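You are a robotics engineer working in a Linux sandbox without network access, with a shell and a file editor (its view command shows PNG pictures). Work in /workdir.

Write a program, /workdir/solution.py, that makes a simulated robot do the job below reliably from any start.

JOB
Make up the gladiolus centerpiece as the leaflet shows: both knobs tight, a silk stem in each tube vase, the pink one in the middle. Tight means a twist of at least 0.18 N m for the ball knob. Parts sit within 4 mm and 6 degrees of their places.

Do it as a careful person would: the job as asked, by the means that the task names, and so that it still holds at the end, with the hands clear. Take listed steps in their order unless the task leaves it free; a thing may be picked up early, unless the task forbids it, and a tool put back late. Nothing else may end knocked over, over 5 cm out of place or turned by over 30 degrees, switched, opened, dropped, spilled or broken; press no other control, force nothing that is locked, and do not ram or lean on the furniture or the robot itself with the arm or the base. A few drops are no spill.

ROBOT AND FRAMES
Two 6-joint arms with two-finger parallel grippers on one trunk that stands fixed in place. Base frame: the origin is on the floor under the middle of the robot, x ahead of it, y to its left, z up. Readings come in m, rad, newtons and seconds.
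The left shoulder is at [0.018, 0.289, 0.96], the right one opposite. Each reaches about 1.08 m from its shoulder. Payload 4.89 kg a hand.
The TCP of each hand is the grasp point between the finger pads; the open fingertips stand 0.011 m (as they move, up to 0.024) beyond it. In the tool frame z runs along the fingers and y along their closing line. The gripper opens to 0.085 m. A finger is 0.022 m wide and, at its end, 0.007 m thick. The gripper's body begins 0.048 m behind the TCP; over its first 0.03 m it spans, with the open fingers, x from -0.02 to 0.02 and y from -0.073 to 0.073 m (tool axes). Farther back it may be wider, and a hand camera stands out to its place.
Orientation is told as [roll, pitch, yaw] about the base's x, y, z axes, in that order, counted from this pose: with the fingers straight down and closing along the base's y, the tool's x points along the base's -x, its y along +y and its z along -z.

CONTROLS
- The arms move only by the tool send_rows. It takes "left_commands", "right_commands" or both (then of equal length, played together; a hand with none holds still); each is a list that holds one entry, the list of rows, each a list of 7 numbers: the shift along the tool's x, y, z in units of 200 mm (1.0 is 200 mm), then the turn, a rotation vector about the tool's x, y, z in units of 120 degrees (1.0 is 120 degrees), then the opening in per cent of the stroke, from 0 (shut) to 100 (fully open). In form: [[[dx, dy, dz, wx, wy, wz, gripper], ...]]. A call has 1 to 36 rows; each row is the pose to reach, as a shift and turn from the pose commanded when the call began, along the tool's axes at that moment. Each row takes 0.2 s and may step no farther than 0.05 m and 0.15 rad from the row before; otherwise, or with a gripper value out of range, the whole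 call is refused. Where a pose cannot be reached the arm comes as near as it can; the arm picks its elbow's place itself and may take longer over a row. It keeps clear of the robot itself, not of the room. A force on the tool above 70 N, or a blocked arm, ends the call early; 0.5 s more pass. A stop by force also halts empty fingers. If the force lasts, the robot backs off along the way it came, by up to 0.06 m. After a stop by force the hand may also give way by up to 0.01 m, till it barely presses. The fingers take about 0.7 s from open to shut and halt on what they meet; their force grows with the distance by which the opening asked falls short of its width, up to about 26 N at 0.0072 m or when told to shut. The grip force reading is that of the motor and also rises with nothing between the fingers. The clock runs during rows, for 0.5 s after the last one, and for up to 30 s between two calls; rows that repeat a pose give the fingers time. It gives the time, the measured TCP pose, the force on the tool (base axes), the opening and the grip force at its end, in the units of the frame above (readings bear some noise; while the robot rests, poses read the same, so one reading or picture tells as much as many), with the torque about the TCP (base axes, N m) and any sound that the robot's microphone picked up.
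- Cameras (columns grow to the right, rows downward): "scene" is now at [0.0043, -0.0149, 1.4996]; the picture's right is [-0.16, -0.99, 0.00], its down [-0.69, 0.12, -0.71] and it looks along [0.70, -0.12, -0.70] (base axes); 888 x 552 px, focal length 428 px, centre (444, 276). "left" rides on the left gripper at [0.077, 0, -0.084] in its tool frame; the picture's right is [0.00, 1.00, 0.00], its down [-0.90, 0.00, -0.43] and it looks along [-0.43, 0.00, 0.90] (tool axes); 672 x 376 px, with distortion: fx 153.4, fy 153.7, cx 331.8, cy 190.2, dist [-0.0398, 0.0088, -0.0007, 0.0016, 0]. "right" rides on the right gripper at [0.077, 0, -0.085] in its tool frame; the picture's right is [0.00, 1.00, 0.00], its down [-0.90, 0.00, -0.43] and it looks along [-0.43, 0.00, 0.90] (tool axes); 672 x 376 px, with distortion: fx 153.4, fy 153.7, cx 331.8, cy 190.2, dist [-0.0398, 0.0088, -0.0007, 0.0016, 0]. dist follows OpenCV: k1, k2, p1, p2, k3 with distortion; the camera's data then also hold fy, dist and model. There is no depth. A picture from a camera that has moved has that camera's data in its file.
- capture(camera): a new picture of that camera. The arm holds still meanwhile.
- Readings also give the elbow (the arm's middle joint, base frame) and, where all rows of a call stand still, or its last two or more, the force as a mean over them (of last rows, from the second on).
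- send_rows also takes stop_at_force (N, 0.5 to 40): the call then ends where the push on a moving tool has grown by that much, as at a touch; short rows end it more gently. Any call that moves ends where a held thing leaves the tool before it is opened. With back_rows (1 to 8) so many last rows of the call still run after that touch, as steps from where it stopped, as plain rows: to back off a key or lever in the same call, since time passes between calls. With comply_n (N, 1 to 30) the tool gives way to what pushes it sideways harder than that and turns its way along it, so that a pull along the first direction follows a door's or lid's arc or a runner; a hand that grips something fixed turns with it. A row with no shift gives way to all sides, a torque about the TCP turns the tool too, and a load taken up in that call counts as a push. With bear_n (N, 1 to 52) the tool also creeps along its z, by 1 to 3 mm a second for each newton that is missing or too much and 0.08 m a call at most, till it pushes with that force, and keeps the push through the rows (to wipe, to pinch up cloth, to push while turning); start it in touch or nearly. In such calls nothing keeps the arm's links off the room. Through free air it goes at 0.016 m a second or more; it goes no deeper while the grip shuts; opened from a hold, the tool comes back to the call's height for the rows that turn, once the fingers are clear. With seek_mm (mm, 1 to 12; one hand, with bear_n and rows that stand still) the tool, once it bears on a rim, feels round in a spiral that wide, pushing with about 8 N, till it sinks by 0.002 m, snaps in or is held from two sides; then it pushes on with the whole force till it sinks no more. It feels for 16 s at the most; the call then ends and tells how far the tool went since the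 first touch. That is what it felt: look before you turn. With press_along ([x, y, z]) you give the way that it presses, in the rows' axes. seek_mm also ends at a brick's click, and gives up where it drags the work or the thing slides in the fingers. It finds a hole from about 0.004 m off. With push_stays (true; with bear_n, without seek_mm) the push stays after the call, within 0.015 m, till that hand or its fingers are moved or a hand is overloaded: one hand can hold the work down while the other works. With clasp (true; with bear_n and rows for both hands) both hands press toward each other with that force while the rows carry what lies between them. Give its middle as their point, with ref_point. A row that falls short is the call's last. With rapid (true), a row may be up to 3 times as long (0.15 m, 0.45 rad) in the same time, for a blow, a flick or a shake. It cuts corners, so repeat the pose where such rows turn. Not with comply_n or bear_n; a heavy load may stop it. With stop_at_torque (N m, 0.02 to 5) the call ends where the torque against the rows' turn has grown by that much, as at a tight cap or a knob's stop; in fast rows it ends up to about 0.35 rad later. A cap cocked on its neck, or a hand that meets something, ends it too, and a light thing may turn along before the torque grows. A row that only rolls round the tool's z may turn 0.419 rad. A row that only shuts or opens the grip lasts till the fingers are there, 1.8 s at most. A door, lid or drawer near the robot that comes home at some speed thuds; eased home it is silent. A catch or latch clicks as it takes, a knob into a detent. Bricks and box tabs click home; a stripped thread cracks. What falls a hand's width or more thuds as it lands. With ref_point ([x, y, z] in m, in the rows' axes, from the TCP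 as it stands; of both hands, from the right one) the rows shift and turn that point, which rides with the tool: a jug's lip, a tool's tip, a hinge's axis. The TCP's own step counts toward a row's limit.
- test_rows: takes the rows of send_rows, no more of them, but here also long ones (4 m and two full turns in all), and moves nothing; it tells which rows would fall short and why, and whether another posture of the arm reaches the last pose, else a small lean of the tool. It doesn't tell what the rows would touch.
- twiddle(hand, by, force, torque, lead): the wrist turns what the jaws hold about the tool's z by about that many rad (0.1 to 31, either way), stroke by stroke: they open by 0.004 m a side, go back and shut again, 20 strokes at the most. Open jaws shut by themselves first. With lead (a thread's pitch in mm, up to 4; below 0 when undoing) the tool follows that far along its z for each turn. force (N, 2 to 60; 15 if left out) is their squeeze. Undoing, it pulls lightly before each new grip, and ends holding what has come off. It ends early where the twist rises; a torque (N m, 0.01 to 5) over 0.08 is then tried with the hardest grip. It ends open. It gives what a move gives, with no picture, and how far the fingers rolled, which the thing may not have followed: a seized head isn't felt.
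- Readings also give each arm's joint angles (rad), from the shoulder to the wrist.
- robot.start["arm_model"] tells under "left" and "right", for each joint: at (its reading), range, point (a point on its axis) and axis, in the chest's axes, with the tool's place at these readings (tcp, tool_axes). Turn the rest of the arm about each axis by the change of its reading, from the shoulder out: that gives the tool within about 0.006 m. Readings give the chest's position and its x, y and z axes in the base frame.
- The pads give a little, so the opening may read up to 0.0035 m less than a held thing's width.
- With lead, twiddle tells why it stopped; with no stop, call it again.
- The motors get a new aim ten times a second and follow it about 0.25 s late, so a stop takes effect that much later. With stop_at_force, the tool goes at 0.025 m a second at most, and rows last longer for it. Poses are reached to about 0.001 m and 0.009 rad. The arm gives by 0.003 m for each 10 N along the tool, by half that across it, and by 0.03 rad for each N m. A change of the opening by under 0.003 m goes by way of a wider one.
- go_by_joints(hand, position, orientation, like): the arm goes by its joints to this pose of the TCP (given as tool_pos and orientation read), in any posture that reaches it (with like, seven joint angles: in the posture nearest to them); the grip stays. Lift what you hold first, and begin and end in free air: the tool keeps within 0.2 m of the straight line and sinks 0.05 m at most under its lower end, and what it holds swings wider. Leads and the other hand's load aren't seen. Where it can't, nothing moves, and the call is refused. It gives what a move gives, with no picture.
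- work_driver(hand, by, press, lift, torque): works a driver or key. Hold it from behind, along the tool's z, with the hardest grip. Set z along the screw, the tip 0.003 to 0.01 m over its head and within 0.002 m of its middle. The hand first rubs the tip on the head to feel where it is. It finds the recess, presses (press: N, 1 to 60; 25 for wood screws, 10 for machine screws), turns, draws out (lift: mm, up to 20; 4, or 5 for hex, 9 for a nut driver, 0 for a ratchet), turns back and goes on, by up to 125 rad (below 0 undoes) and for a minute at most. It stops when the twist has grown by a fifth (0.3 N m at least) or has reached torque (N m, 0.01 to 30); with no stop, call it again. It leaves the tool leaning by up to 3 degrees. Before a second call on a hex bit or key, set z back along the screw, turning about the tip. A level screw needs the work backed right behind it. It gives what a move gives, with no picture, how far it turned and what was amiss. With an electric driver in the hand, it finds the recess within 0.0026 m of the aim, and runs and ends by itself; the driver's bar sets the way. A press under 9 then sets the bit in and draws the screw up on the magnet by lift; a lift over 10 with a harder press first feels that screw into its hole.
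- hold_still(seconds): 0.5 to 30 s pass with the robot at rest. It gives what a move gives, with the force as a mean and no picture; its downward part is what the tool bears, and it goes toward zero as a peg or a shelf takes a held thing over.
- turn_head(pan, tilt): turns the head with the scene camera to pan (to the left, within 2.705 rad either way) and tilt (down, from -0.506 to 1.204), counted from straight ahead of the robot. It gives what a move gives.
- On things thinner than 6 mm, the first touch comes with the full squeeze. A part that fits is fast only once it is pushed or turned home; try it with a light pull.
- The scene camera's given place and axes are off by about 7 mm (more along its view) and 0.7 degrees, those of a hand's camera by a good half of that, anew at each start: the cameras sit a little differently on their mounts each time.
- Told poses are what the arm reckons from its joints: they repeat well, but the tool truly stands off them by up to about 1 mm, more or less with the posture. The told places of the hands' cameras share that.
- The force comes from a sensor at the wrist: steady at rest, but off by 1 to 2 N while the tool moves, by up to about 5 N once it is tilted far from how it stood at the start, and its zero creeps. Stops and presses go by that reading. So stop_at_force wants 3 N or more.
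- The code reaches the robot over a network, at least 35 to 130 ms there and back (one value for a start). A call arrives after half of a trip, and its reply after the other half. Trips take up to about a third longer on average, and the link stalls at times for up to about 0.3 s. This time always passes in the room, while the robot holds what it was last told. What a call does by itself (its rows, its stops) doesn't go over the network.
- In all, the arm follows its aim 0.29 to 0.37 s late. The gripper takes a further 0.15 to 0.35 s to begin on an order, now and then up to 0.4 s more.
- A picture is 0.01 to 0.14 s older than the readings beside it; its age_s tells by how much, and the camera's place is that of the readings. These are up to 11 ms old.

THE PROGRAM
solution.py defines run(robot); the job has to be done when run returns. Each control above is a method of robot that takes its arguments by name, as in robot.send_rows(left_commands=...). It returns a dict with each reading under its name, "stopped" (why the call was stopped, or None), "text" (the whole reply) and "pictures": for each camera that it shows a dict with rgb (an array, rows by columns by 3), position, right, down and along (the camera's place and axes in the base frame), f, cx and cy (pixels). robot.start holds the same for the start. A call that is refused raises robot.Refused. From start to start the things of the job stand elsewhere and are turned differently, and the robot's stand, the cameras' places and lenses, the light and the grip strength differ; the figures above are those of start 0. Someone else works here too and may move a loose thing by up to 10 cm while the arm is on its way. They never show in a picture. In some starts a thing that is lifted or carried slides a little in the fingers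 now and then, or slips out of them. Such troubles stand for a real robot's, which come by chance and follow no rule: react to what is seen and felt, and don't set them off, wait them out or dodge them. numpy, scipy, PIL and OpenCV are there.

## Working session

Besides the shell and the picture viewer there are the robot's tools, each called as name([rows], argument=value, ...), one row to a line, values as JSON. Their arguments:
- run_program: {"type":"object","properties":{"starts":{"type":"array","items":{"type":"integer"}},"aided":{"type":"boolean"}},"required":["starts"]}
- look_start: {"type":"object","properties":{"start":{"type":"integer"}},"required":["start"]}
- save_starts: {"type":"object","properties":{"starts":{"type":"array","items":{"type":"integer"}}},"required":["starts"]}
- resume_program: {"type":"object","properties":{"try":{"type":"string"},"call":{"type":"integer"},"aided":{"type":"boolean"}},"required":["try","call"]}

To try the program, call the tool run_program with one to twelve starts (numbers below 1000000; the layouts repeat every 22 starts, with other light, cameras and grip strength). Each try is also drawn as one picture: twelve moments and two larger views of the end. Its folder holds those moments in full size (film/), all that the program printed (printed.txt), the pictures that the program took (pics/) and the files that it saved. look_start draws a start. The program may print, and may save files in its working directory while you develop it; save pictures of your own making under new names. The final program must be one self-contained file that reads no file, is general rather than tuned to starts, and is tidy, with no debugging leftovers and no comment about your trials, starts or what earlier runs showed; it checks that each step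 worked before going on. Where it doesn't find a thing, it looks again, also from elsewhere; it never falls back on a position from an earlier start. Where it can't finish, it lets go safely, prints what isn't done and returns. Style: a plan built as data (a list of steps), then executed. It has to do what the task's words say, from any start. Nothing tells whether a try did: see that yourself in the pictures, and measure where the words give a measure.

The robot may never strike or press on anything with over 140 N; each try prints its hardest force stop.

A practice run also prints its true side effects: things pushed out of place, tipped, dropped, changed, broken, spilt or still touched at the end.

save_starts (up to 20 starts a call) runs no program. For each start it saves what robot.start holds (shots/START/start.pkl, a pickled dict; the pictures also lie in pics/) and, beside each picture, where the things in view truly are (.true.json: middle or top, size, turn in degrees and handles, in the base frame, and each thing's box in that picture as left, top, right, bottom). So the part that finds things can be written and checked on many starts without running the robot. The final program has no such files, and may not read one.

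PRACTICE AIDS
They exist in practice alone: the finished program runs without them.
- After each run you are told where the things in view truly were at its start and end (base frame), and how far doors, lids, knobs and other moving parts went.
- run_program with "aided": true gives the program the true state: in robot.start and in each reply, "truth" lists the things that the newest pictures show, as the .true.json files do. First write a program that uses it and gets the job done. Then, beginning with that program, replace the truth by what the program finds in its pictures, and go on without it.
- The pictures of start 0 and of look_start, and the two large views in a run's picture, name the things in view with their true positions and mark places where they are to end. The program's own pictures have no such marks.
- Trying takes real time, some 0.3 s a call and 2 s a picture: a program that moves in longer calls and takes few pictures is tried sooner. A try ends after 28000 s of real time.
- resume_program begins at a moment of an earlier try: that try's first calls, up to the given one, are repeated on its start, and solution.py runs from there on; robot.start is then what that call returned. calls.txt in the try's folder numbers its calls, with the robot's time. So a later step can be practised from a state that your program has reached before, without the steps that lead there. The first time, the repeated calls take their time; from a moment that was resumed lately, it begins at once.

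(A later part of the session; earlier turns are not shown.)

```bash
cd /workdir && cat src/h_bench.py
```

```text
# ---------------------------------------------------------------- what is known of the bench

WORK_AREA = (0.58, -0.75), (1.16, 0.56)
BETWEEN_ARMS = (0.58, -0.55), (1.16, 0.55)
BACK_OF_BENCH = (0.92, -0.9), (1.25, 0.8)


@dataclass(eq=False)
class Thing:
    """Its pose is kept relative to its carrier, which is a hand, the stand, or none when it rests on the bench."""
    kind: Kind
    local: np.ndarray
    rest: Rest
    carrier: object = None
    pink: bool = False

    @property
    def frame(self):
        return self.local if self.carrier is None else self.carrier.frame @ self.local

    @property
    def middle(self):
        return apply(self.frame, self.kind.body.balls[:, :3].mean(0))

    @property
    def pieces(self):
        return [(self.frame @ frame, half, radius) for frame, half, radius in self.kind.body.pieces]

    def has_left(self, frame):
        """Tells whether the thing is more than a finger's thickness away from that pose."""
        box = np.vstack([apply(piece, corners(*np.outer(half, (-1, 1)))) for piece, half, _ in self.kind.body.pieces])
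        return norm(apply(self.frame, box) - apply(frame, box)).max() > 0.007

    def put(self, frame, carrier=None):
        self.local = tidy(frame if carrier is None else inverse(carrier.frame) @ frame)
        self.carrier = carrier

    def cover(self, view, margin):
        for frame, half, _ in self.pieces:
            view.hide(apply(frame, corners(*np.outer(half, (-1, 1)))), margin)


def colour(views, points):
    """The log of the mean colour at these points, and how many of them show."""
    colours = np.vstack([view.sample(pixels)[view.shows(pixels)] for view in views for pixels in [view.project(points)]])
    return np.log(colours.sum(0) / max(len(colours), 1) + 4), len(colours)


def is_pink(stem, views):
    red, green, _ = colour(views, apply(stem, corners((-0.01, 0.01), (-0.01, 0.01), np.linspace(0.175, 0.27, 12))))[0]
    return red - green > 0.25


def openness(tube, views):
    """Evidence that the top end of a tube at this pose is the open one: seen from outside, that is paler than the wall."""
    evidence = 0.0
    for view in views:
        sight = apply(inverse(tube), view.eye) - TUBE_LENGTH * Z
        across = 0.022 * heading(bearing(sight) + np.pi / 2)
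        wall = axis_points(*np.linspace(0.07, 0.1, 8))
        spots = ring(0, TUBE_LENGTH, 0.005, 8)[:, :3], wall, np.vstack([wall[::2] + across, wall[::2] - across])
        (end, wall, beside), shown = zip(*(colour([view], apply(tube, points)) for points in spots))
        tint = wall - beside
        if min(shown) > 6 and 0.3 < unit(sight)[2] < 0.93 and tint @ GREEN.mix > 0.1:
            area = unit(sight)[2] * (view.focal[0] / norm(sight)) ** 2
            evidence += area * np.clip(0.75 - ((end - beside) @ GREEN.mix) / (tint @ GREEN.mix), -0.3, 0.3)
    return evidence


def righted(kind, frame, views):
    """A fallen tube's outline is the same either way round, so its ends are told apart by their look."""
    if kind is not TUBE or frame[2, 2] > 0.99:
        return frame
    reversed_ = frame @ pose(TUBE_LENGTH * Z, turn(X * np.pi))
    return reversed_ if openness(reversed_, views) > openness(frame, views) else frame


def stalk_contrast(stem, view, solids):
    """How much darker than its sides the darkest line through a vase is, or None if too little of the vase shows."""
    shares = np.linspace(0.1, 1, 24)[:, None]
    axis = apply(stem, shares * 0.15 * Z)
    shown = view.shows(view.project(axis)) & ~solids.hides(view.eye, axis)
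    if shown.sum() < 12:
        return None
    across, leans = heading(bearing(view.eye - axis[0]) + np.pi / 2), np.linspace(-0.009, 0.009, 13)
    lines = np.array([axis + (low + (high - low) * shares) * across for low in leans for high in leans])[:, shown]
    left, middle, right = (np.log(view.sample(view.project(lines + s * across))[..., 2] + 8) for s in (-0.0062, 0, 0.0062))
    return np.median(np.minimum(left, right) - middle, 1).max()


class Bench:
    def __init__(self):
        self.things = []
        self.bare = None

    def loose(self, *kinds):
        return [thing for thing in self.things if thing.kind in kinds and thing.carrier is None]

    def count(self, kind):
        return sum(thing.kind is kind for thing in self.things)

    def solids(self, *left_out):
        """The solids of all things but these and what is in a hand."""
        return Solids(p for t in self.things if t not in left_out and not isinstance(t.carrier, Arm) for p in t.pieces)

    def solids_around(self, thing):
        """The solids that stay where they are when this thing moves."""
        return self.solids(thing, *(other for other in self.things if other.carrier is thing))

    def fit(self, thing, views, frame=None, freedom=None, pivot=None):
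        """A fit that starts from the thing's known pose or the given one; it is yet to be adjusted."""
        frame = thing.frame if frame is None else frame
        pivot = thing.rest.under(frame) if pivot is None else pivot
        return Fit(thing.kind, frame, views, freedom or thing.rest.freedom, self.solids(thing), pivot)

    def is_possible(self, thing, frame):
        """Tells whether the thing would be clear of the others at this pose, and not in mid-air."""
        balls = thing.kind.body.balls
        centres, radii = apply(frame, balls[:, :3]), balls[:, 3]
        gaps = self.solids_around(thing).distance(centres)
        borne = thing.kind is STEM or min((gaps - radii).min(), (centres[:, 2] - radii).min() - TABLE) < 0.008
        return borne and np.mean(gaps < 0.5 * radii) < 0.25

    def seated(self, rest, frame):
        """A tube that stands within the holder stands on its floor."""
        in_holder = any(Solids(holder.pieces).distance(frame[:3, 3]) < 1e-4 for holder in self.loose(HOLDER))
        return shifted(frame, HOLDER_FLOOR * Z) if rest is TUBE.rests[0] and in_holder else frame

    def best_place(self, thing, search, rests, to_beat):
        """Where the search shows the thing best, other things' places left aside: (likeness, pose, rest)."""
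        best = 0.0, None, None
        for rest in rests:
            freedom = rest.freedom | (rest.play if len(search.views) > 2 else {})
            spots = (spot for spot in search.candidates(rest) if search.scores(rest, spot) + 0.1 > to_beat)
            guesses = ([frame for frame in spot @ rest.poses if self.is_possible(thing, frame)] for spot in spots)
            for frames in itertools.islice(filter(None, guesses), 4):
                fits = [adjust([self.fit(thing, search.views, self.seated(rest, f), freedom, rest.under(f))]) for f in frames]
                fit = max(fits, key=lambda fit: fit.agreement)
                likeness = fit.agreement * search.scores(rest, rest.under(fit.frame)).item()
                if likeness > to_beat and self.is_possible(thing, fit.frame):
                    best, to_beat = (likeness, righted(thing.kind, fit.frame, search.views), rest), 1.1 * likeness
            if best[0] > 2 * thing.kind.enough:
                break
        return best

    def locate(self, thing, search, enough=None):
        """Updates the thing's pose if the search shows it anywhere. Tells whether it does."""
        kind, enough = thing.kind, enough or thing.kind.enough
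        best = self.best_place(thing, search, kind.rests, enough)
        if best[0] < 0.5:
            perches = [rest for rest in kind.perches if len(search.views) > 2 or rest is thing.rest]
            best = max(best, self.best_place(thing, search, perches, max(enough, 1.25 * best[0])), key=lambda found: found[0])
        _, frame, rest = best
        if frame is None:
            return False
        is_reversed = kind in (BASE, STAND) and frame[:3, 0] @ thing.frame[:3, 0] < 0
        thing.put(frame @ spun(np.pi * is_reversed))
        thing.rest = rest
        return True

    def discover(self, kind, count, search, enough=None):
        """Adds things of this kind till so many are known or no more show."""
        while self.count(kind) < count:
            thing = Thing(kind, pose(), kind.rests[0])
            if not self.locate(thing, search, enough):
                return
            thing.pink = kind is STEM and is_pink(thing.frame, search.views)
            self.things.append(thing)

    def confirm(self, thing, views, just_seen=False):
        """Refines the thing's pose, unless the newest of the pictures shows that it is no longer there.

        The pose of a thing that was just seen well is not changed for a picture that shows little of it.
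        """
        newest = refit(self.fit(thing, views[-1:]))
        share = newest.looked_for / len(thing.kind.outline(np.ones(3)))
        if (just_seen or len(views) > 1) and share < 0.3:
            return share < 0.1 or newest.agreement > 0.3
        if newest.agreement < thing.kind.sure:
            return False
        thing.put(righted(thing.kind, adjust([self.fit(thing, views, newest.frame)], (3, 2, 1.5)).frame, views))
        return True

    def shows_seated(self, part, views):
        """Tells whether the pictures show the part at its seat on the stand, or None if they show too little of the seat.

        A part that is seen to stand higher than that gets the height seen.
        """
        if part.kind is STEM:
            opaque = self.solids(*(thing for thing in self.things if thing.kind in (STEM, TUBE)))
            contrasts = [c for view in views if (c := stalk_contrast(part.frame, view, opaque)) is not None]
            return bool(np.median(contrasts) > 0.22) if contrasts else None
        rises = (0, 0.006, 0.014) if part.kind is TUBE or len(views) > 1 else (0,)
        play = {0: 0.002, 1: 0.002, 2: 0.002}
        fits = [refit(self.fit(part, views, shifted(part.frame, rise * Z), play)) for rise in rises]
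        fit = max(fits, key=lambda fit: fit.agreement + 0.1 * (fit is fits[0]))
        if fit.looked_for < 10:
            return None
        rise = (fit.frame - part.frame)[2, 3]
        if rise > 0.0035 and len(rises) > 1:
            part.local = shifted(part.local, rise * Z)
        return bool(fit.agreement > (0.5 if len(views) > 1 else 0.33))

    def map_bare_top(self, view):
        """Notes how far each spot is from the bench's edge and from whatever else lies there besides the parts."""
        pixels = view.project(level_grid(*WORK_AREA))
        colours = cv2.GaussianBlur(np.log(view.sample(pixels) + 8), (0, 0), 1)
        smooth = np.hypot(*np.gradient(colours, axis=(0, 1))).max(-1) < 0.05
        in_picture = view.shows(pixels)
        for thing in self.loose(BASE, STAND, RAIL, HOLDER, KNOB, TUBE):
            thing.cover(view, 4)
        patches, _ = ndimage.label(in_picture & (smooth | ~view.shows(pixels)))
        view.free[:] = 1
        top = ndimage.binary_closing(patches == np.bincount(patches[patches > 0]).argmax(), np.ones((5, 5)))
        self.bare = CELL * ndimage.distance_transform_edt(top)

    def room(self, thing, frames):
        """How far the thing would be from all others, and from the edge, at each of these poses on the bench."""
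        balls = thing.kind.body.balls
        centres = carried(frames, balls[:, :3])
        cells = np.moveaxis((centres[..., :2] - WORK_AREA[0]) / CELL, -1, 0)
        bare = ndimage.map_coordinates(self.bare, cells, order=1) + 0.005
        return (np.minimum(self.solids_around(thing).distance(centres), bare) - balls[:, 3]).min(-1)
```

```bash
cd /workdir && cat src/i_plan.py
```

```text
# ---------------------------------------------------------------- ways to hold the parts

@dataclass
class Handling:
    """How a kind of part is held. Grips are tool poses in its frame, each with a cost; each may be spun about its z."""
    grips: np.ndarray
    costs: np.ndarray
    spins: np.ndarray
    opening: float
    width: float

    def grasps(self, frame):
        return frame @ self.spins @ self.grips[:, None]

    def only(self, *numbers):
        return replace(self, grips=self.grips[list(numbers)], costs=self.costs[list(numbers)])


def reaching(point, axes, depth, width):
    """The tool pose in which the fingertips reach so far past the point."""
    return pose(point + (depth - fingertip(width)) * axes[:, 2], axes)


def round_handling(height, grips, opening, width):
    """Grips as (pitch, depth) on the point at this height on the part's axis."""
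    poses = [reaching(height * Z, tool_axes(0, pitch), depth, width) for pitch, depth in grips]
    spins = [spun(angle) for angle in np.radians(range(0, 360, 15))]
    return Handling(np.array(poses), 0.05 * np.arange(len(poses)), np.array(spins), opening, width)


def board_handling(bottom, offsets):
    """Grips across a board that bring the lowest corner of the fingertips nearly down to this height."""
    grips, costs = [], []
    for x, pitch, roll in itertools.product(offsets, np.arange(-0.3, 0.91, 0.15), (0, 0.05, -0.05, 0.1, -0.1)):
        tips = (x + 0.008 * np.sin(pitch), 0, bottom + 0.002 + 0.011 * abs(np.sin(pitch)) + 0.033 * abs(roll))
        grips.append(reaching(tips, tool_axes(0, pitch, roll), 0, RAIL_WIDTH))
        costs.append(20 * abs(x) + 20 * abs(roll) + abs(pitch))
    return Handling(np.array(grips), np.array(costs), np.array([spun(0), spun(np.pi)]), 0.06, RAIL_WIDTH)


def fallen_handling(kind, frame):
    """Grips from above on a knob or a tube that lies at this pose; the fingertips nearly touch what it lies on."""
    usual = HANDLING[kind]
    heights = (KNOB_CENTRE,) if kind is KNOB else TUBE_LENGTH - np.array([0.015, 0.04, 0.07])
    skews = (0, 0.45, -0.45) if kind is KNOB and frame[2, 2] > -0.2 else (0,)
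    grips, costs = [], []
    for height, skew, yaw, pitch in itertools.product(heights, skews, (0, np.pi), np.arange(-0.75, 0.91, 0.15)):
        depth = (usual.width / 2 - 0.0014 - 0.011 * abs(np.sin(pitch))) / np.cos(pitch)
        axes = tool_axes(bearing(frame[:3, 2]) + yaw + skew, pitch)
        grips.append(inverse(frame) @ reaching(apply(frame, height * Z), axes, depth, usual.width))
        costs.append(abs(skew) + (0.011 - depth) / 0.005)
    return replace(usual, grips=np.array(grips), costs=np.array(costs), spins=pose()[None])


LIFT = 0.04
GRIP_PLAY = {0: 0.003, 1: 0.0007, 2: 0.003, 3: 0.008, 4: 0.03, 5: 0.008}
HANDLING = {
    RAIL: board_handling(0, (0, 0.035, -0.035, 0.07, -0.07)),
    STAND: board_handling(COLLAR_TOP - 0.004, (0, 0.035, -0.035)),
    KNOB: round_handling(KNOB_CENTRE, [(0, 0.017), (0, 0.013), (0.3, 0.015), (0.6, 0.013), (0.9, 0.013)], 0.042, 0.025),
    TUBE: round_handling(TUBE_LENGTH - 0.012, [(pitch, 0.018) for pitch in (0, 0.2, 0.4, 0.6, 0.8, 1.0)], 0.044, 0.0243),
    STEM: round_handling(0.135, [(pitch, 0.016) for pitch in (1.27, 1.42, 1.57)], 0.03, 0.0074),
}
SEATING = HANDLING | {KNOB: HANDLING[KNOB].only(0), TUBE: HANDLING[TUBE].only(0, 1, 2, 3, 4)}
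TURNING = HANDLING[KNOB].only(1)
# How a part is put down on the bench: ready to be taken to its seat, or as a stage in standing it up.
READY = {RAIL: RAIL.rests[0], KNOB: KNOB.rests[0], TUBE: TUBE.rests[0], STEM: STEM.rests[1]}
FALLEN = {KNOB: KNOB.rests[1], TUBE: TUBE.rests[1]}


# ---------------------------------------------------------------- choosing grasps and paths

def dread(margin, scale):
    """A cost that rises as a margin runs out."""
    return np.where(margin > 0, np.exp(-np.maximum(margin, 0) / scale), np.inf)


def brink(frames):
    """How much a part held at these poses would risk falling off the front of the bench."""
    return np.clip((BENCH_FRONT + 0.14 - frames[..., 0, 3]) / 0.1, 0, 3)


def backed(frame, distance):
    """The tool pose drawn back along the fingers."""
    return frame @ pose(-distance * Z)


def within_reach(arm, frame):
    """The pose, drawn toward the shoulder as far as it has to be."""
    inward = unit((arm.root - frame[:3, 3]) * (1, 1, 0))
    frames = np.array([shifted(frame, distance * inward) for distance in np.arange(0, 0.3, 0.005)])
    return frames[np.argmax(arm.posture(frames)[0] > 0.004)]


def margins(arm, frames, balls, solids):
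    """For tool poses: the arm's slack, the gap to the solids, and the height of the lowest point over the bench."""
    slack, _, links = arm.posture(frames)
    centres = np.concatenate([carried(frames, balls[:, :3]), links], -2)
    radii = np.r_[balls[:, 3], np.full(links.shape[-2], LINK_RADIUS)]
    gap = np.zeros(slack.shape)
    gap[slack > 0] = (solids.distance(centres[slack > 0]) - radii).min(-1)
    return slack, gap, (centres[..., 2] - radii).min(-1) - TABLE


def obliqueness(grasps):
    """The cost of slanting fingers, and of a slanting closing line."""
    return 1.5 * (1 + grasps[..., 2, 2]) + 12 * abs(grasps[..., 2, 1])


def awkwardness(arm, grasps, rise, opening, solids):
    """The cost of working at each grasp, with the way in along the fingers and the way straight up."""
    frames = np.array([backed(grasps, distance) for distance in (0, 0.03, 0.06)]
                      + [pose(share * rise * Z) @ grasps for share in (0.5, 1)])
    slack, gap, height = (values.min(0) for values in margins(arm, frames, hand_balls(opening), solids))
    _, roll, links = arm.posture(grasps)
    wrist_height = links[..., 2].min(-1) - LINK_RADIUS - TABLE
    return (2 * dread(slack, 0.012) + 4 * dread(gap, 0.008) + dread(height + 0.001, 0.0001)
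            + 2 * dread(wrist_height, 0.04) + 0.06 * roll ** 2)


def askew(grasps, frame):
    """The cost of looking at the stand end-on from these tool poses, when frame's x runs along it."""
    return 0.6 * (1 - abs(grasps[..., :3, 1] @ frame[:3, 0]))


@dataclass
class Place:
    """Where a part is to go: its pose there, how it rests if that is on the bench, how far above it starts, and what takes it."""
    frame: np.ndarray
    rest: Rest = None
    rise: float = 0.05
    into: Thing = None


@dataclass
class Carry:
    """A way to take a thing to a place: the arm, and the grip with the spin in which it is picked up."""
    cost: float
    thing: Thing
    arm: Arm = None
    grip: np.ndarray = None
    spin: np.ndarray = None
    place: Place = None

    @property
    def grasp(self):
        return self.thing.frame @ self.spin @ self.grip


def cheapest(ways):
    return min(ways, key=lambda way: way.cost)


def is_fallen(kind, frame):
    return kind in FALLEN and frame[2, 2] < 0.95


def spot_at(rest, x, y):
    return Place(rest.at(x, y) @ rest.poses[0], rest)


class Planner:
    def __init__(self, arms, bench):
        self.arms, self.bench = arms, bench

    def direct(self, thing, frame, place):
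        """The best way for one arm to take the thing from this pose to the place."""
        kind, here, there = thing.kind, self.bench.solids(thing), self.bench.solids(thing, place.into)
        if place.rest is None:
            handling = SEATING[kind]
        else:
            handling = fallen_handling(kind, frame) if is_fallen(kind, frame) else HANDLING[kind]
        picks, ways = handling.grasps(frame), [Carry(np.inf, thing)]
        for arm in self.arms:
            costs = handling.costs[:, None] + obliqueness(picks) + awkwardness(arm, picks, LIFT, handling.opening, here)
            usable = np.isfinite(costs.min(1))
            if usable.any():
                puts = place.frame @ HANDLING[kind].spins @ handling.grips[usable, None]
                costs[usable] += awkwardness(arm, puts, place.rise, handling.opening, there).min(1, keepdims=True)
                grip, spin = np.unravel_index(costs.argmin(), costs.shape)
                ways.append(Carry(costs.min(), thing, arm, handling.grips[grip], handling.spins[spin], place))
        return cheapest(ways)

    def regrip(self, part, handling):
        """The best way to take hold of a part that is on the stand."""
        grasps, solids = handling.grasps(part.frame), self.bench.solids(part)
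        costs = handling.costs[:, None] + obliqueness(grasps) + askew(grasps, part.carrier.frame)
        costs = costs + [awkwardness(arm, grasps, 0.02, handling.opening, solids) for arm in self.arms]
        arm, grip, spin = np.unravel_index(costs.argmin(), costs.shape)
        return Carry(costs.min(), part, self.arms[arm], handling.grips[grip], handling.spins[spin])

    def free_spots(self, thing, rest, count=16):
        """Roomy places on the bench between the arms, none of them close to another."""
        xs, ys = np.arange(0.6, 0.95, 0.015), np.arange(-0.5, 0.3, 0.015)
        frames = np.array([rest.at(x, y, yaw) for x in xs for y in ys for yaw in rest.yaws[::5]]) @ rest.poses[0]
        room = self.bench.room(thing, frames)
        farthest = np.max([norm((frames[:, :3, 3] - arm.root)[:, :2]) for arm in self.arms], 0)
        costs = 4 * dread(room, 0.02) + np.exp((farthest - 0.92) / 0.1) + 0.5 * brink(frames) * (thing.kind in FALLEN)
        spots = []
        for number in np.argsort(costs):
            frame = frames[number]
            if len(spots) < count and room[number] > 0.012 and all(displacement(frame, s.frame) > 0.04 for s in spots):
                spots.append(Place(frame, rest))
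        return spots

    def onward(self, thing, spot, place):
        """The cost of getting the thing from a spot on the bench to the place, standing it up on the way if it lies."""
        if spot.rest is READY[thing.kind]:
            return self.direct(thing, spot.frame, place).cost
        upright = spot_at(READY[thing.kind], *spot.rest.under(spot.frame)[:2, 3])
        return self.direct(thing, spot.frame, upright).cost + 2 + self.onward(thing, upright, place)

    def carry(self, thing, place):
        """The way to the place, or else to a spot from where the thing can be taken there."""
        best, kind = self.direct(thing, thing.frame, place), thing.kind
        for rest, bearable in [(READY[kind], 6)] + [(FALLEN.get(kind), 14)] * int(is_fallen(kind, thing.frame)):
            for spot in self.free_spots(thing, rest) if best.cost > bearable else ():
                first = self.direct(thing, thing.frame, spot)
                first.cost += 2 + 4 * dread(self.bench.room(thing, spot.frame), 0.01)
                first.cost += (brink(spot.frame) + 2 * norm((spot.frame - thing.frame)[:3, 3])) * (kind in FALLEN)
                if first.cost < best.cost:
                    first.cost += self.onward(thing, spot, place)
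                    best = cheapest([best, first])
        return best

    def aim_at(self, arm, place):
        """The cost of bringing the arm's load to the place, and the spin there that suits the arm best."""
        handling, solids = HANDLING[arm.load.kind], self.bench.solids(place.into)
        grasps = place.frame @ handling.spins @ inverse(arm.load.local)
        costs = awkwardness(arm, grasps, place.rise, handling.opening, solids)
        costs += askew(grasps, place.frame) if place.rest is None else obliqueness(grasps)
        return costs.min(), handling.spins[costs.argmin()]

    def upright_cost(self, arm, stands, solids):
        """The cost of turning knobs on both posts of the stand at each of these poses."""
        tops = carried(stands, corners(POSTS, (0,), (RAIL_TOP + KNOB_CENTRE + 0.01,)))
        frames = np.tile(pose(axes=TOOL_DOWN), tops.shape[:-1] + (1, 1))
        frames[..., :3, 3] = tops + 0.04 * Z
        return (2 * dread(arm.posture(frames)[0], 0.012) + 4 * dread(solids.distance(tops - 0.015 * Z) - 0.037, 0.008)).max(-1)

    def is_handy(self, stand):
        return min(self.upright_cost(arm, stand.frame, self.bench.solids_around(stand)) for arm in self.arms) < 1.2

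    def slide(self, stand):
        """The way to slide the stand to where an upright hand reaches both posts."""
        solids, handling = self.bench.solids_around(stand), HANDLING[STAND]
        moves = corners(np.arange(-0.2, 0.03, 0.01), np.arange(-0.1, 0.11, 0.02), np.linspace(-0.8, 0.8, 11))
        goals = np.array([shifted(stand.frame, (x, y, 0)) @ spun(yaw) for x, y, yaw in moves])
        costs = np.min([self.upright_cost(arm, goals, solids) for arm in self.arms], 0)
        costs += 0.4 * norm(moves / (0.05, 0.05, 0.5)) ** 1.5 + 3 * dread(self.bench.room(stand, goals) - 0.002, 0.012)
        least_room = min(0.008, 0.7 * self.bench.room(stand, stand.frame))
        for goal in goals[np.argsort(costs)][:np.isfinite(costs).sum()]:
            if self.bench.room(stand, blend(stand.frame, goal, 10)).min() < least_room:
                continue
            grasps = np.array([handling.grasps(frame) for frame in (stand.frame, goal)])
            rated = handling.costs[:, None] + [awkwardness(arm, grasps, LIFT, handling.opening, solids).sum(0) for arm in self.arms]
            arm, grip, spin = np.unravel_index(rated.argmin(), rated.shape)
            if np.isfinite(rated.min()):
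                return Carry(rated.min(), stand, self.arms[arm], handling.grips[grip], handling.spins[spin], Place(goal))
        raise Failed('there is no room to bring the stand within reach')

    def lookout(self, arm, view, hover, thing):
        """A pose near hover from which the hand's camera looks down on much of the thing, past the fingers and their load."""
        shifts = [distance * heading(angle) + up * Z for distance in (0, 0.05, 0.1, 0.15, 0.2)
                  for angle in np.arange(8) * np.pi / 4 for up in (-0.12, -0.06, 0, 0.04)]
        slant = np.arctan2(norm(hover[:2, 2]), -hover[2, 2])
        tilts = [hover @ pose(axes=turn(Y * angle)) for angle in np.arange(0, slant + 0.01, 0.4)]
        frames = np.array([shifted(tilted, shift) for tilted in tilts for shift in shifts])
        slack, gap, height = margins(arm, frames, arm.balls, self.bench.solids())
        costs = dread(slack, 0.005) + dread(gap, 0.012) + dread(height, 0.02) + 1.5 * norm((frames - hover)[:, :3, 3])
        costs += 0.5 * np.maximum(brink(frames) - brink(hover), 0)
        points, others = apply(thing.frame, thing.kind.outline(Z)[::4, :3]), self.bench.solids(thing)
        for number in np.flatnonzero(costs < 1):
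            as_now = view.tool @ inverse(frames[number])
            eye = apply(inverse(as_now), view.eye)
            shown = view.shows(view.project(apply(as_now, points))) & ~others.hides(eye, points)
            costs[number] -= 1.5 * np.mean(shown * np.minimum(1, 0.22 * (eye - points)[:, 2] / norm(eye - points) ** 2))
        return frames[costs.argmin()]

    def is_clear(self, arm, frame):
        return min(margins(arm, frame[None], arm.balls, self.bench.solids())) > 0

    def route(self, arm, goal):
        """Waypoints to the goal: out and up from where the hand is, across, and in."""
        solids, balls, is_laden = self.bench.solids(), arm.balls, arm.load is not None

        def cost(*waypoints):
            frames = trace(waypoints, 0.02, 0.1)
            slack, gap, height = margins(arm, frames, balls, solids)
            perils = 0.5 * dread(gap, 0.012) + 0.3 * dread(height, 0.015) + 0.05 * dread(slack, 0.005)
            return (0.02 + 0.03 * (height < TUBE_LENGTH + 0.03) + 0.03 * brink(frames) * is_laden + perils).sum()

        def ways_out(frame):
            inward = unit((arm.root - frame[:3, 3]) * (1, 1, 0))
            backs = (0, 0.07, 0.14, 0.24) + (-0.07,) * is_laden
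            shifts = [up * Z + back * inward for up in (0, 0.05, 0.1, 0.15, 0.22) for back in backs]
            ends = [shifted(frame, shift) for shift in shifts] + [backed(frame, 0.1), backed(frame, 0.2)]
            return [(cost(frame, end), end) for end in ends]

        def across(first, last):
            if abs(arm.posture(first)[1] - arm.posture(last)[1]) < 2.5:
                return [[]]
            halfway = blend(first, last, 2)[0]
            return [[], [halfway @ spun(np.pi)], [pose(halfway[:3, 3], spun(np.pi)[:3, :3] @ halfway[:3, :3])]]

        options = [(a + b + norm((last - first)[:3, 3]), a + b, first, last)
                   for (a, first), (b, last) in itertools.product(ways_out(arm.aim), ways_out(goal))]
        best, waypoints = np.inf, None
        for at_least, ends, first, last in sorted(options, key=lambda option: option[0]):
            if at_least >= best:
                break
            for between in across(first, last):
                if (total := ends + cost(first, *between, last)) < best:
                    best, waypoints = total, [first, *between, last, goal]
        if waypoints is None:
            raise Failed(f'the {arm.side} hand has no clear way')
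        return waypoints
```

```bash
cd /workdir && sed -n 1,270p src/j_job.py
```

```text
# ---------------------------------------------------------------- the job

# Poses from which the left hand looks the bench over: x, y, z, yaw, pitch. The right hand mirrors them.
VANTAGES = ((0.74, 0.44, 1.0, 0.0, 0.3), (0.8, 0.25, 0.96, 1.3, 0.0),
            (0.76, 0.08, 0.97, -0.3, 0.5), (0.78, 0.12, 0.96, -1.9, 0.0))
COUNTS = {RAIL: 1, HOLDER: 1, TUBE: 3, STEM: 3, KNOB: 2}
TUBE_SEAT = BASE_TOP - SOCKET_DEPTH
TIGHT = 0.225


@dataclass(frozen=True)
class Seat:
    """A place on the stand for one part; `number` picks the post or the hole."""
    kind: Kind
    number: int
    pink: bool = False

    @property
    def local(self):
        if self.kind is KNOB:
            return pose((POSTS[self.number], 0, RAIL_TOP))
        return pose((HOLES[self.number], 0, TUBE_SEAT + 0.008 * (self.kind is STEM)))


def probes(*radii):
    """Level offsets to try: none, and then rings of these radii."""
    rings = [radius * heading(np.arange(6 * k) * np.pi / (3 * k)) for k, radius in enumerate(radii, 1)]
    return np.vstack([np.zeros(3), *rings])


def sway(offset, pivot):
    """The move that offsets a load's foot: a plain shift, or a lean about a pivot at the rail's height."""
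    if pivot is None:
        return pose(offset)
    return pose(pivot) @ pose(axes=turn(np.cross(offset, Z) / (COLLAR_TOP - BASE_TOP + 0.006))) @ pose(-pivot)


class Job:
    def __init__(self, robot):
        self.link = Link(robot)
        self.arms = [Arm(self.link, side) for side in ('right', 'left')]
        self.head_mount = np.zeros(6)
        self.bench = Bench()
        self.planner = Planner(self.arms, self.bench)
        self.stand = None
        self.mounted = {}
        self.filling = None
        self.surveys = 0

    @property
    def laden(self):
        return next((arm for arm in self.arms if arm.load is not None), None)

    def height(self, thing):
        return thing.frame[2, 3] - self.stand.frame[2, 3]

    # ------------------------------------------------------------ getting about

    def drive(self, arm, goal, opening=None):
        arm.aim = arm.frame
        if not self.planner.is_clear(arm, arm.aim):
            arm.ease(within_reach(arm, backed(arm.aim, 0.06) if arm.load is None else shifted(arm.aim, 0.06 * Z)))
        speed = dict(pace=0.04, swing=0.13) if arm.load is None else dict(pace=0.025, swing=0.09)
        if arm.move(*self.planner.route(arm, goal), opening=opening, **speed):
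            raise Failed(f'the {arm.side} arm was stopped on its way')

    def park(self, *arms):
        for arm in arms:
            if displacement(arm.frame, arm.home) > 0.02:
                self.drive(arm, arm.home)

    def travel(self, arm, goal, opening=None):
        self.park(*(other for other in self.arms if other is not arm))
        self.drive(arm, goal, opening)

    def close_in(self, arm, goal):
        if not arm.settle(goal):
            raise Failed(f'something is in the way of the {arm.side} hand')

    # ------------------------------------------------------------ looking

    def overview(self):
        self.park(*self.arms)
        self.link.call('turn_head', pan=-0.1, tilt=0.72)
        return self.link.view('scene', self.head_mount)

    def sweep(self, arm):
        """Pictures from the hand's vantage points, which are a little different at each survey."""
        views = []
        for x, y, z, yaw, pitch in VANTAGES:
            shift = 0.05 * heading(2.4 * self.surveys) * (self.surveys > 0)
            frame = within_reach(arm, pose(shift + (x, -arm.inward * y, z), tool_axes(-arm.inward * yaw, pitch)))
            if margins(arm, frame[None], arm.balls, self.bench.solids())[1] > 0.03:
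                self.travel(arm, frame, 0.0)
                views.append(arm.look())
        return views

    def calibrate(self, views, scene):
        """Finds the three boards, and from them how each camera sits on its mount."""
        self.bench.things.clear()
        search = Search(views, *BETWEEN_ARMS)
        for kind in (BASE, RAIL, HOLDER):
            self.bench.discover(kind, 1, search, enough=0.15)
        fits = [self.bench.fit(board, views) for board in self.bench.things]
        if fits:
            adjust(fits, (6, 5, 4, 3, 2, 1.5, 1.5), [(arm.mount, HAND_MOUNT) for arm in self.arms])
        self.bench.things = [Thing(fit.kind, fit.frame, fit.kind.rests[0]) for fit in fits if fit.agreement > 0.55]
        if not self.bench.loose(BASE):
            raise Failed('the base is not in sight')
        self.head_mount[:] = 0
        search, corner = Search([scene], *BETWEEN_ARMS), -20 * CELL * (X + Y)
        scores = sum(search.scores(board.rest, shifted(board.frame, corner), (41, 41)) for board in self.bench.things)
        offset = corner + CELL * np.r_[np.unravel_index(scores.argmax(), scores.shape), 0]
        self.head_mount[:3] = -offset @ scene.told[:3, :3]
        adjust([self.bench.fit(board, [scene], freedom={0: 0.0003, 1: 0.0003}) for board in self.bench.things],
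               mounts=[(self.head_mount, HEAD_MOUNT)])
        self.bench.discover(LEAFLET, 2, Search([scene], *BACK_OF_BENCH))
        self.stand = self.bench.loose(BASE)[0]

    def has_rail(self, shows):
        """Takes the base for a stand with its rail if the test `shows` then finds it. Tells whether it does."""
        self.stand.kind = STAND
        if not shows(self.stand):
            self.stand.kind = BASE
        return self.stand.kind is STAND

    def survey(self):
        """Looks the whole bench over and finds all loose parts anew. Tells whether none is missing.

        A part that was lost at its seat may have dropped into it, so that seat is looked at too.
        """
        views = [view for arm in self.arms for view in self.sweep(arm)] + [self.overview()]
        self.surveys += 1
        if self.stand is None:
            self.calibrate(views[:-1], views[-1])
        self.mounted.pop(self.filling, None)
        self.bench.things = [self.stand, *self.bench.loose(LEAFLET), *self.mounted.values()]
        near, wide = Search(views, *BETWEEN_ARMS), Search(views, *WORK_AREA)
        if self.filling is RAIL:
            self.has_rail(lambda stand: self.bench.locate(stand, near, BASE.enough))
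        if not self.bench.locate(self.stand, near):
            raise Failed('the base is not in sight')
        if isinstance(seat := self.filling, Seat):
            part = Thing(seat.kind, seat.local, seat.kind.rests[0], self.stand, seat.pink)
            if self.bench.shows_seated(part, views):
                self.bench.things.append(part)
                self.mounted[seat] = part
        counts = {kind: count for kind, count in COUNTS.items() if kind is not RAIL or self.stand.kind is BASE}
        for kind, count in counts.items():
            self.bench.discover(kind, count, wide if kind is STEM else near)
        self.bench.map_bare_top(views[-1])
        return all(self.bench.count(kind) == count for kind, count in counts.items())

    def sight(self, arm):
        """A picture from a laden hand. It renews the load's pose in the fingers, and has the load masked out."""
        view, load = arm.look(), arm.load
        pads = backed(view.tool, 0.012 - fingertip(arm.width))
        unmoved, as_last = (refit(self.bench.fit(load, [view], view.tool @ local, GRIP_PLAY, pads), 9)
                            for local in (arm.as_gripped, load.local))
        fit = as_last if as_last.agreement > unmoved.agreement + 0.1 else unmoved
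        if fit.agreement > 0.35:
            load.local = inverse(view.tool) @ fit.frame
        load.cover(view, 2)
        return view

    def track(self, thing, views):
        """Renews the thing's pose from the pictures. Tells whether it is still where it was."""
        before, around = thing.frame, (thing.middle - 0.14, thing.middle + 0.14)
        if not (self.bench.confirm(thing, views) or self.bench.locate(thing, Search(views[-1:], *around))):
            raise Failed(f'the {thing.kind.name} is no longer in sight')
        return not thing.has_left(before)

    # ------------------------------------------------------------ picking up and setting down

    def reach_for(self, choose):
        """Goes to just short of the grasp that `choose` plans, looking twice on the way; plans anew if things have moved."""
        for _ in range(6):
            carry = choose()
            if not np.isfinite(carry.cost):
                raise Failed(f'no hand can get at the {carry.thing.kind.name}')
            arm, landmark = carry.arm, carry.thing.carrier or carry.thing
            self.travel(arm, within_reach(arm, backed(carry.grasp, 0.11)), HANDLING[carry.thing.kind].opening)
            views = [arm.look()]
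            if self.track(landmark, views):
                self.close_in(arm, backed(carry.grasp, 0.04))
                if self.track(landmark, views + [arm.look()]):
                    return carry
        raise Failed(f'the {landmark.kind.name} does not stay in place')

    def close_on(self, carry):
        """Goes in along the fingers and grips; checks that the fingers hold the width expected."""
        arm, kind = carry.arm, carry.thing.kind
        blocked = arm.ease(carry.grasp, 5)
        if not blocked:
            arm.grip(0.0)
        if blocked or abs(arm.width - HANDLING[kind].width) > 0.004:
            self.let_go(arm, kind)
            raise Failed(f'the {arm.side} hand got no proper grip on the {kind.name}')

    def take(self, carry):
        self.close_on(carry)
        arm, part = carry.arm, carry.thing
        part.put(part.frame @ carry.spin, arm)
        arm.load, arm.as_gripped = part, part.local
        self.mounted = {seat: other for seat, other in self.mounted.items() if other is not part}
        return arm

    def let_go(self, arm, kind):
        arm.load = None
        arm.grip(HANDLING[kind].opening)
        arm.ease(within_reach(arm, backed(arm.aim, 0.06)))

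    def fetch(self, parts, place):
        """Lifts the handiest of the parts in a grip that can take it to the place, regripping on the bench if need be."""
        for _ in range(6):
            carry = self.reach_for(lambda: cheapest(self.planner.carry(part, place) for part in parts))
            arm = self.take(carry)
            arm.ease(shifted(arm.aim, LIFT * Z))
            if carry.place is place:
                return arm
            self.set_down(arm, carry.place)
        raise Failed(f'the {parts[0].kind.name} could not be got into the right grip')

    def lower(self, arm, height, force):
        """Brings the load's foot to this height, unless it touches first. Tells whether it touched."""
        return arm.ease(shifted(arm.aim, (height - self.height(arm.load)) * Z), force, rest=1)

    def withdraw(self, arm, height, trouble):
        self.lower(arm, height, 15)
        raise Failed(trouble)

    def set_down(self, arm, place):
        part, ground = arm.load, place.frame[2, 3] - TABLE
        frame = place.frame @ self.planner.aim_at(arm, place)[1]
        self.travel(arm, shifted(frame, place.rise * Z) @ inverse(part.local))
        self.sight(arm)
        self.close_in(arm, shifted(frame, 0.015 * Z) @ inverse(part.local))
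        if not self.lower(arm, ground - 0.008, 4) or abs(self.height(part) - ground) > 0.008:
            self.withdraw(arm, ground + place.rise, f'the {part.kind.name} found no footing')
        part.put(place.frame)
        part.rest = place.rest
        self.let_go(arm, part.kind)

    def empty_hands(self):
        """Puts a part that is in hand down on a free spot, or on another if that does not work."""
        arm = self.laden
        if arm is None:
            return
        rests = [ways[arm.load.kind] for ways in (READY, FALLEN) if arm.load.kind in ways]
        spots = [spot for rest in rests for spot in self.planner.free_spots(arm.load, rest)]
        spots.sort(key=lambda spot: self.planner.aim_at(arm, spot)[0] + 5 * (spot.rest is not rests[0]))
        for spot in spots[:4]:
            try:
                self.set_down(arm, spot)
            except Failed as trouble:
                print(f'while emptying the hand: {trouble}')
            if arm.load is None:
                return
        raise Failed(f'there is nowhere to put the {arm.load.kind.name} down')

    # ------------------------------------------------------------ fitting parts to the stand

    def offer(self, kind, goal, entry, pink=False, into=None):
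        """Brings a part of this kind to the height `entry` over its goal, a pose on the stand. Returns the arm."""
        def place():
            return Place(self.stand.frame @ goal, rise=entry + 0.02 - goal[2, 3], into=into)

        def over(height):
            return shifted(self.stand.frame @ goal @ spin, (height - goal[2, 3]) * Z) @ inverse(arm.load.local)
```

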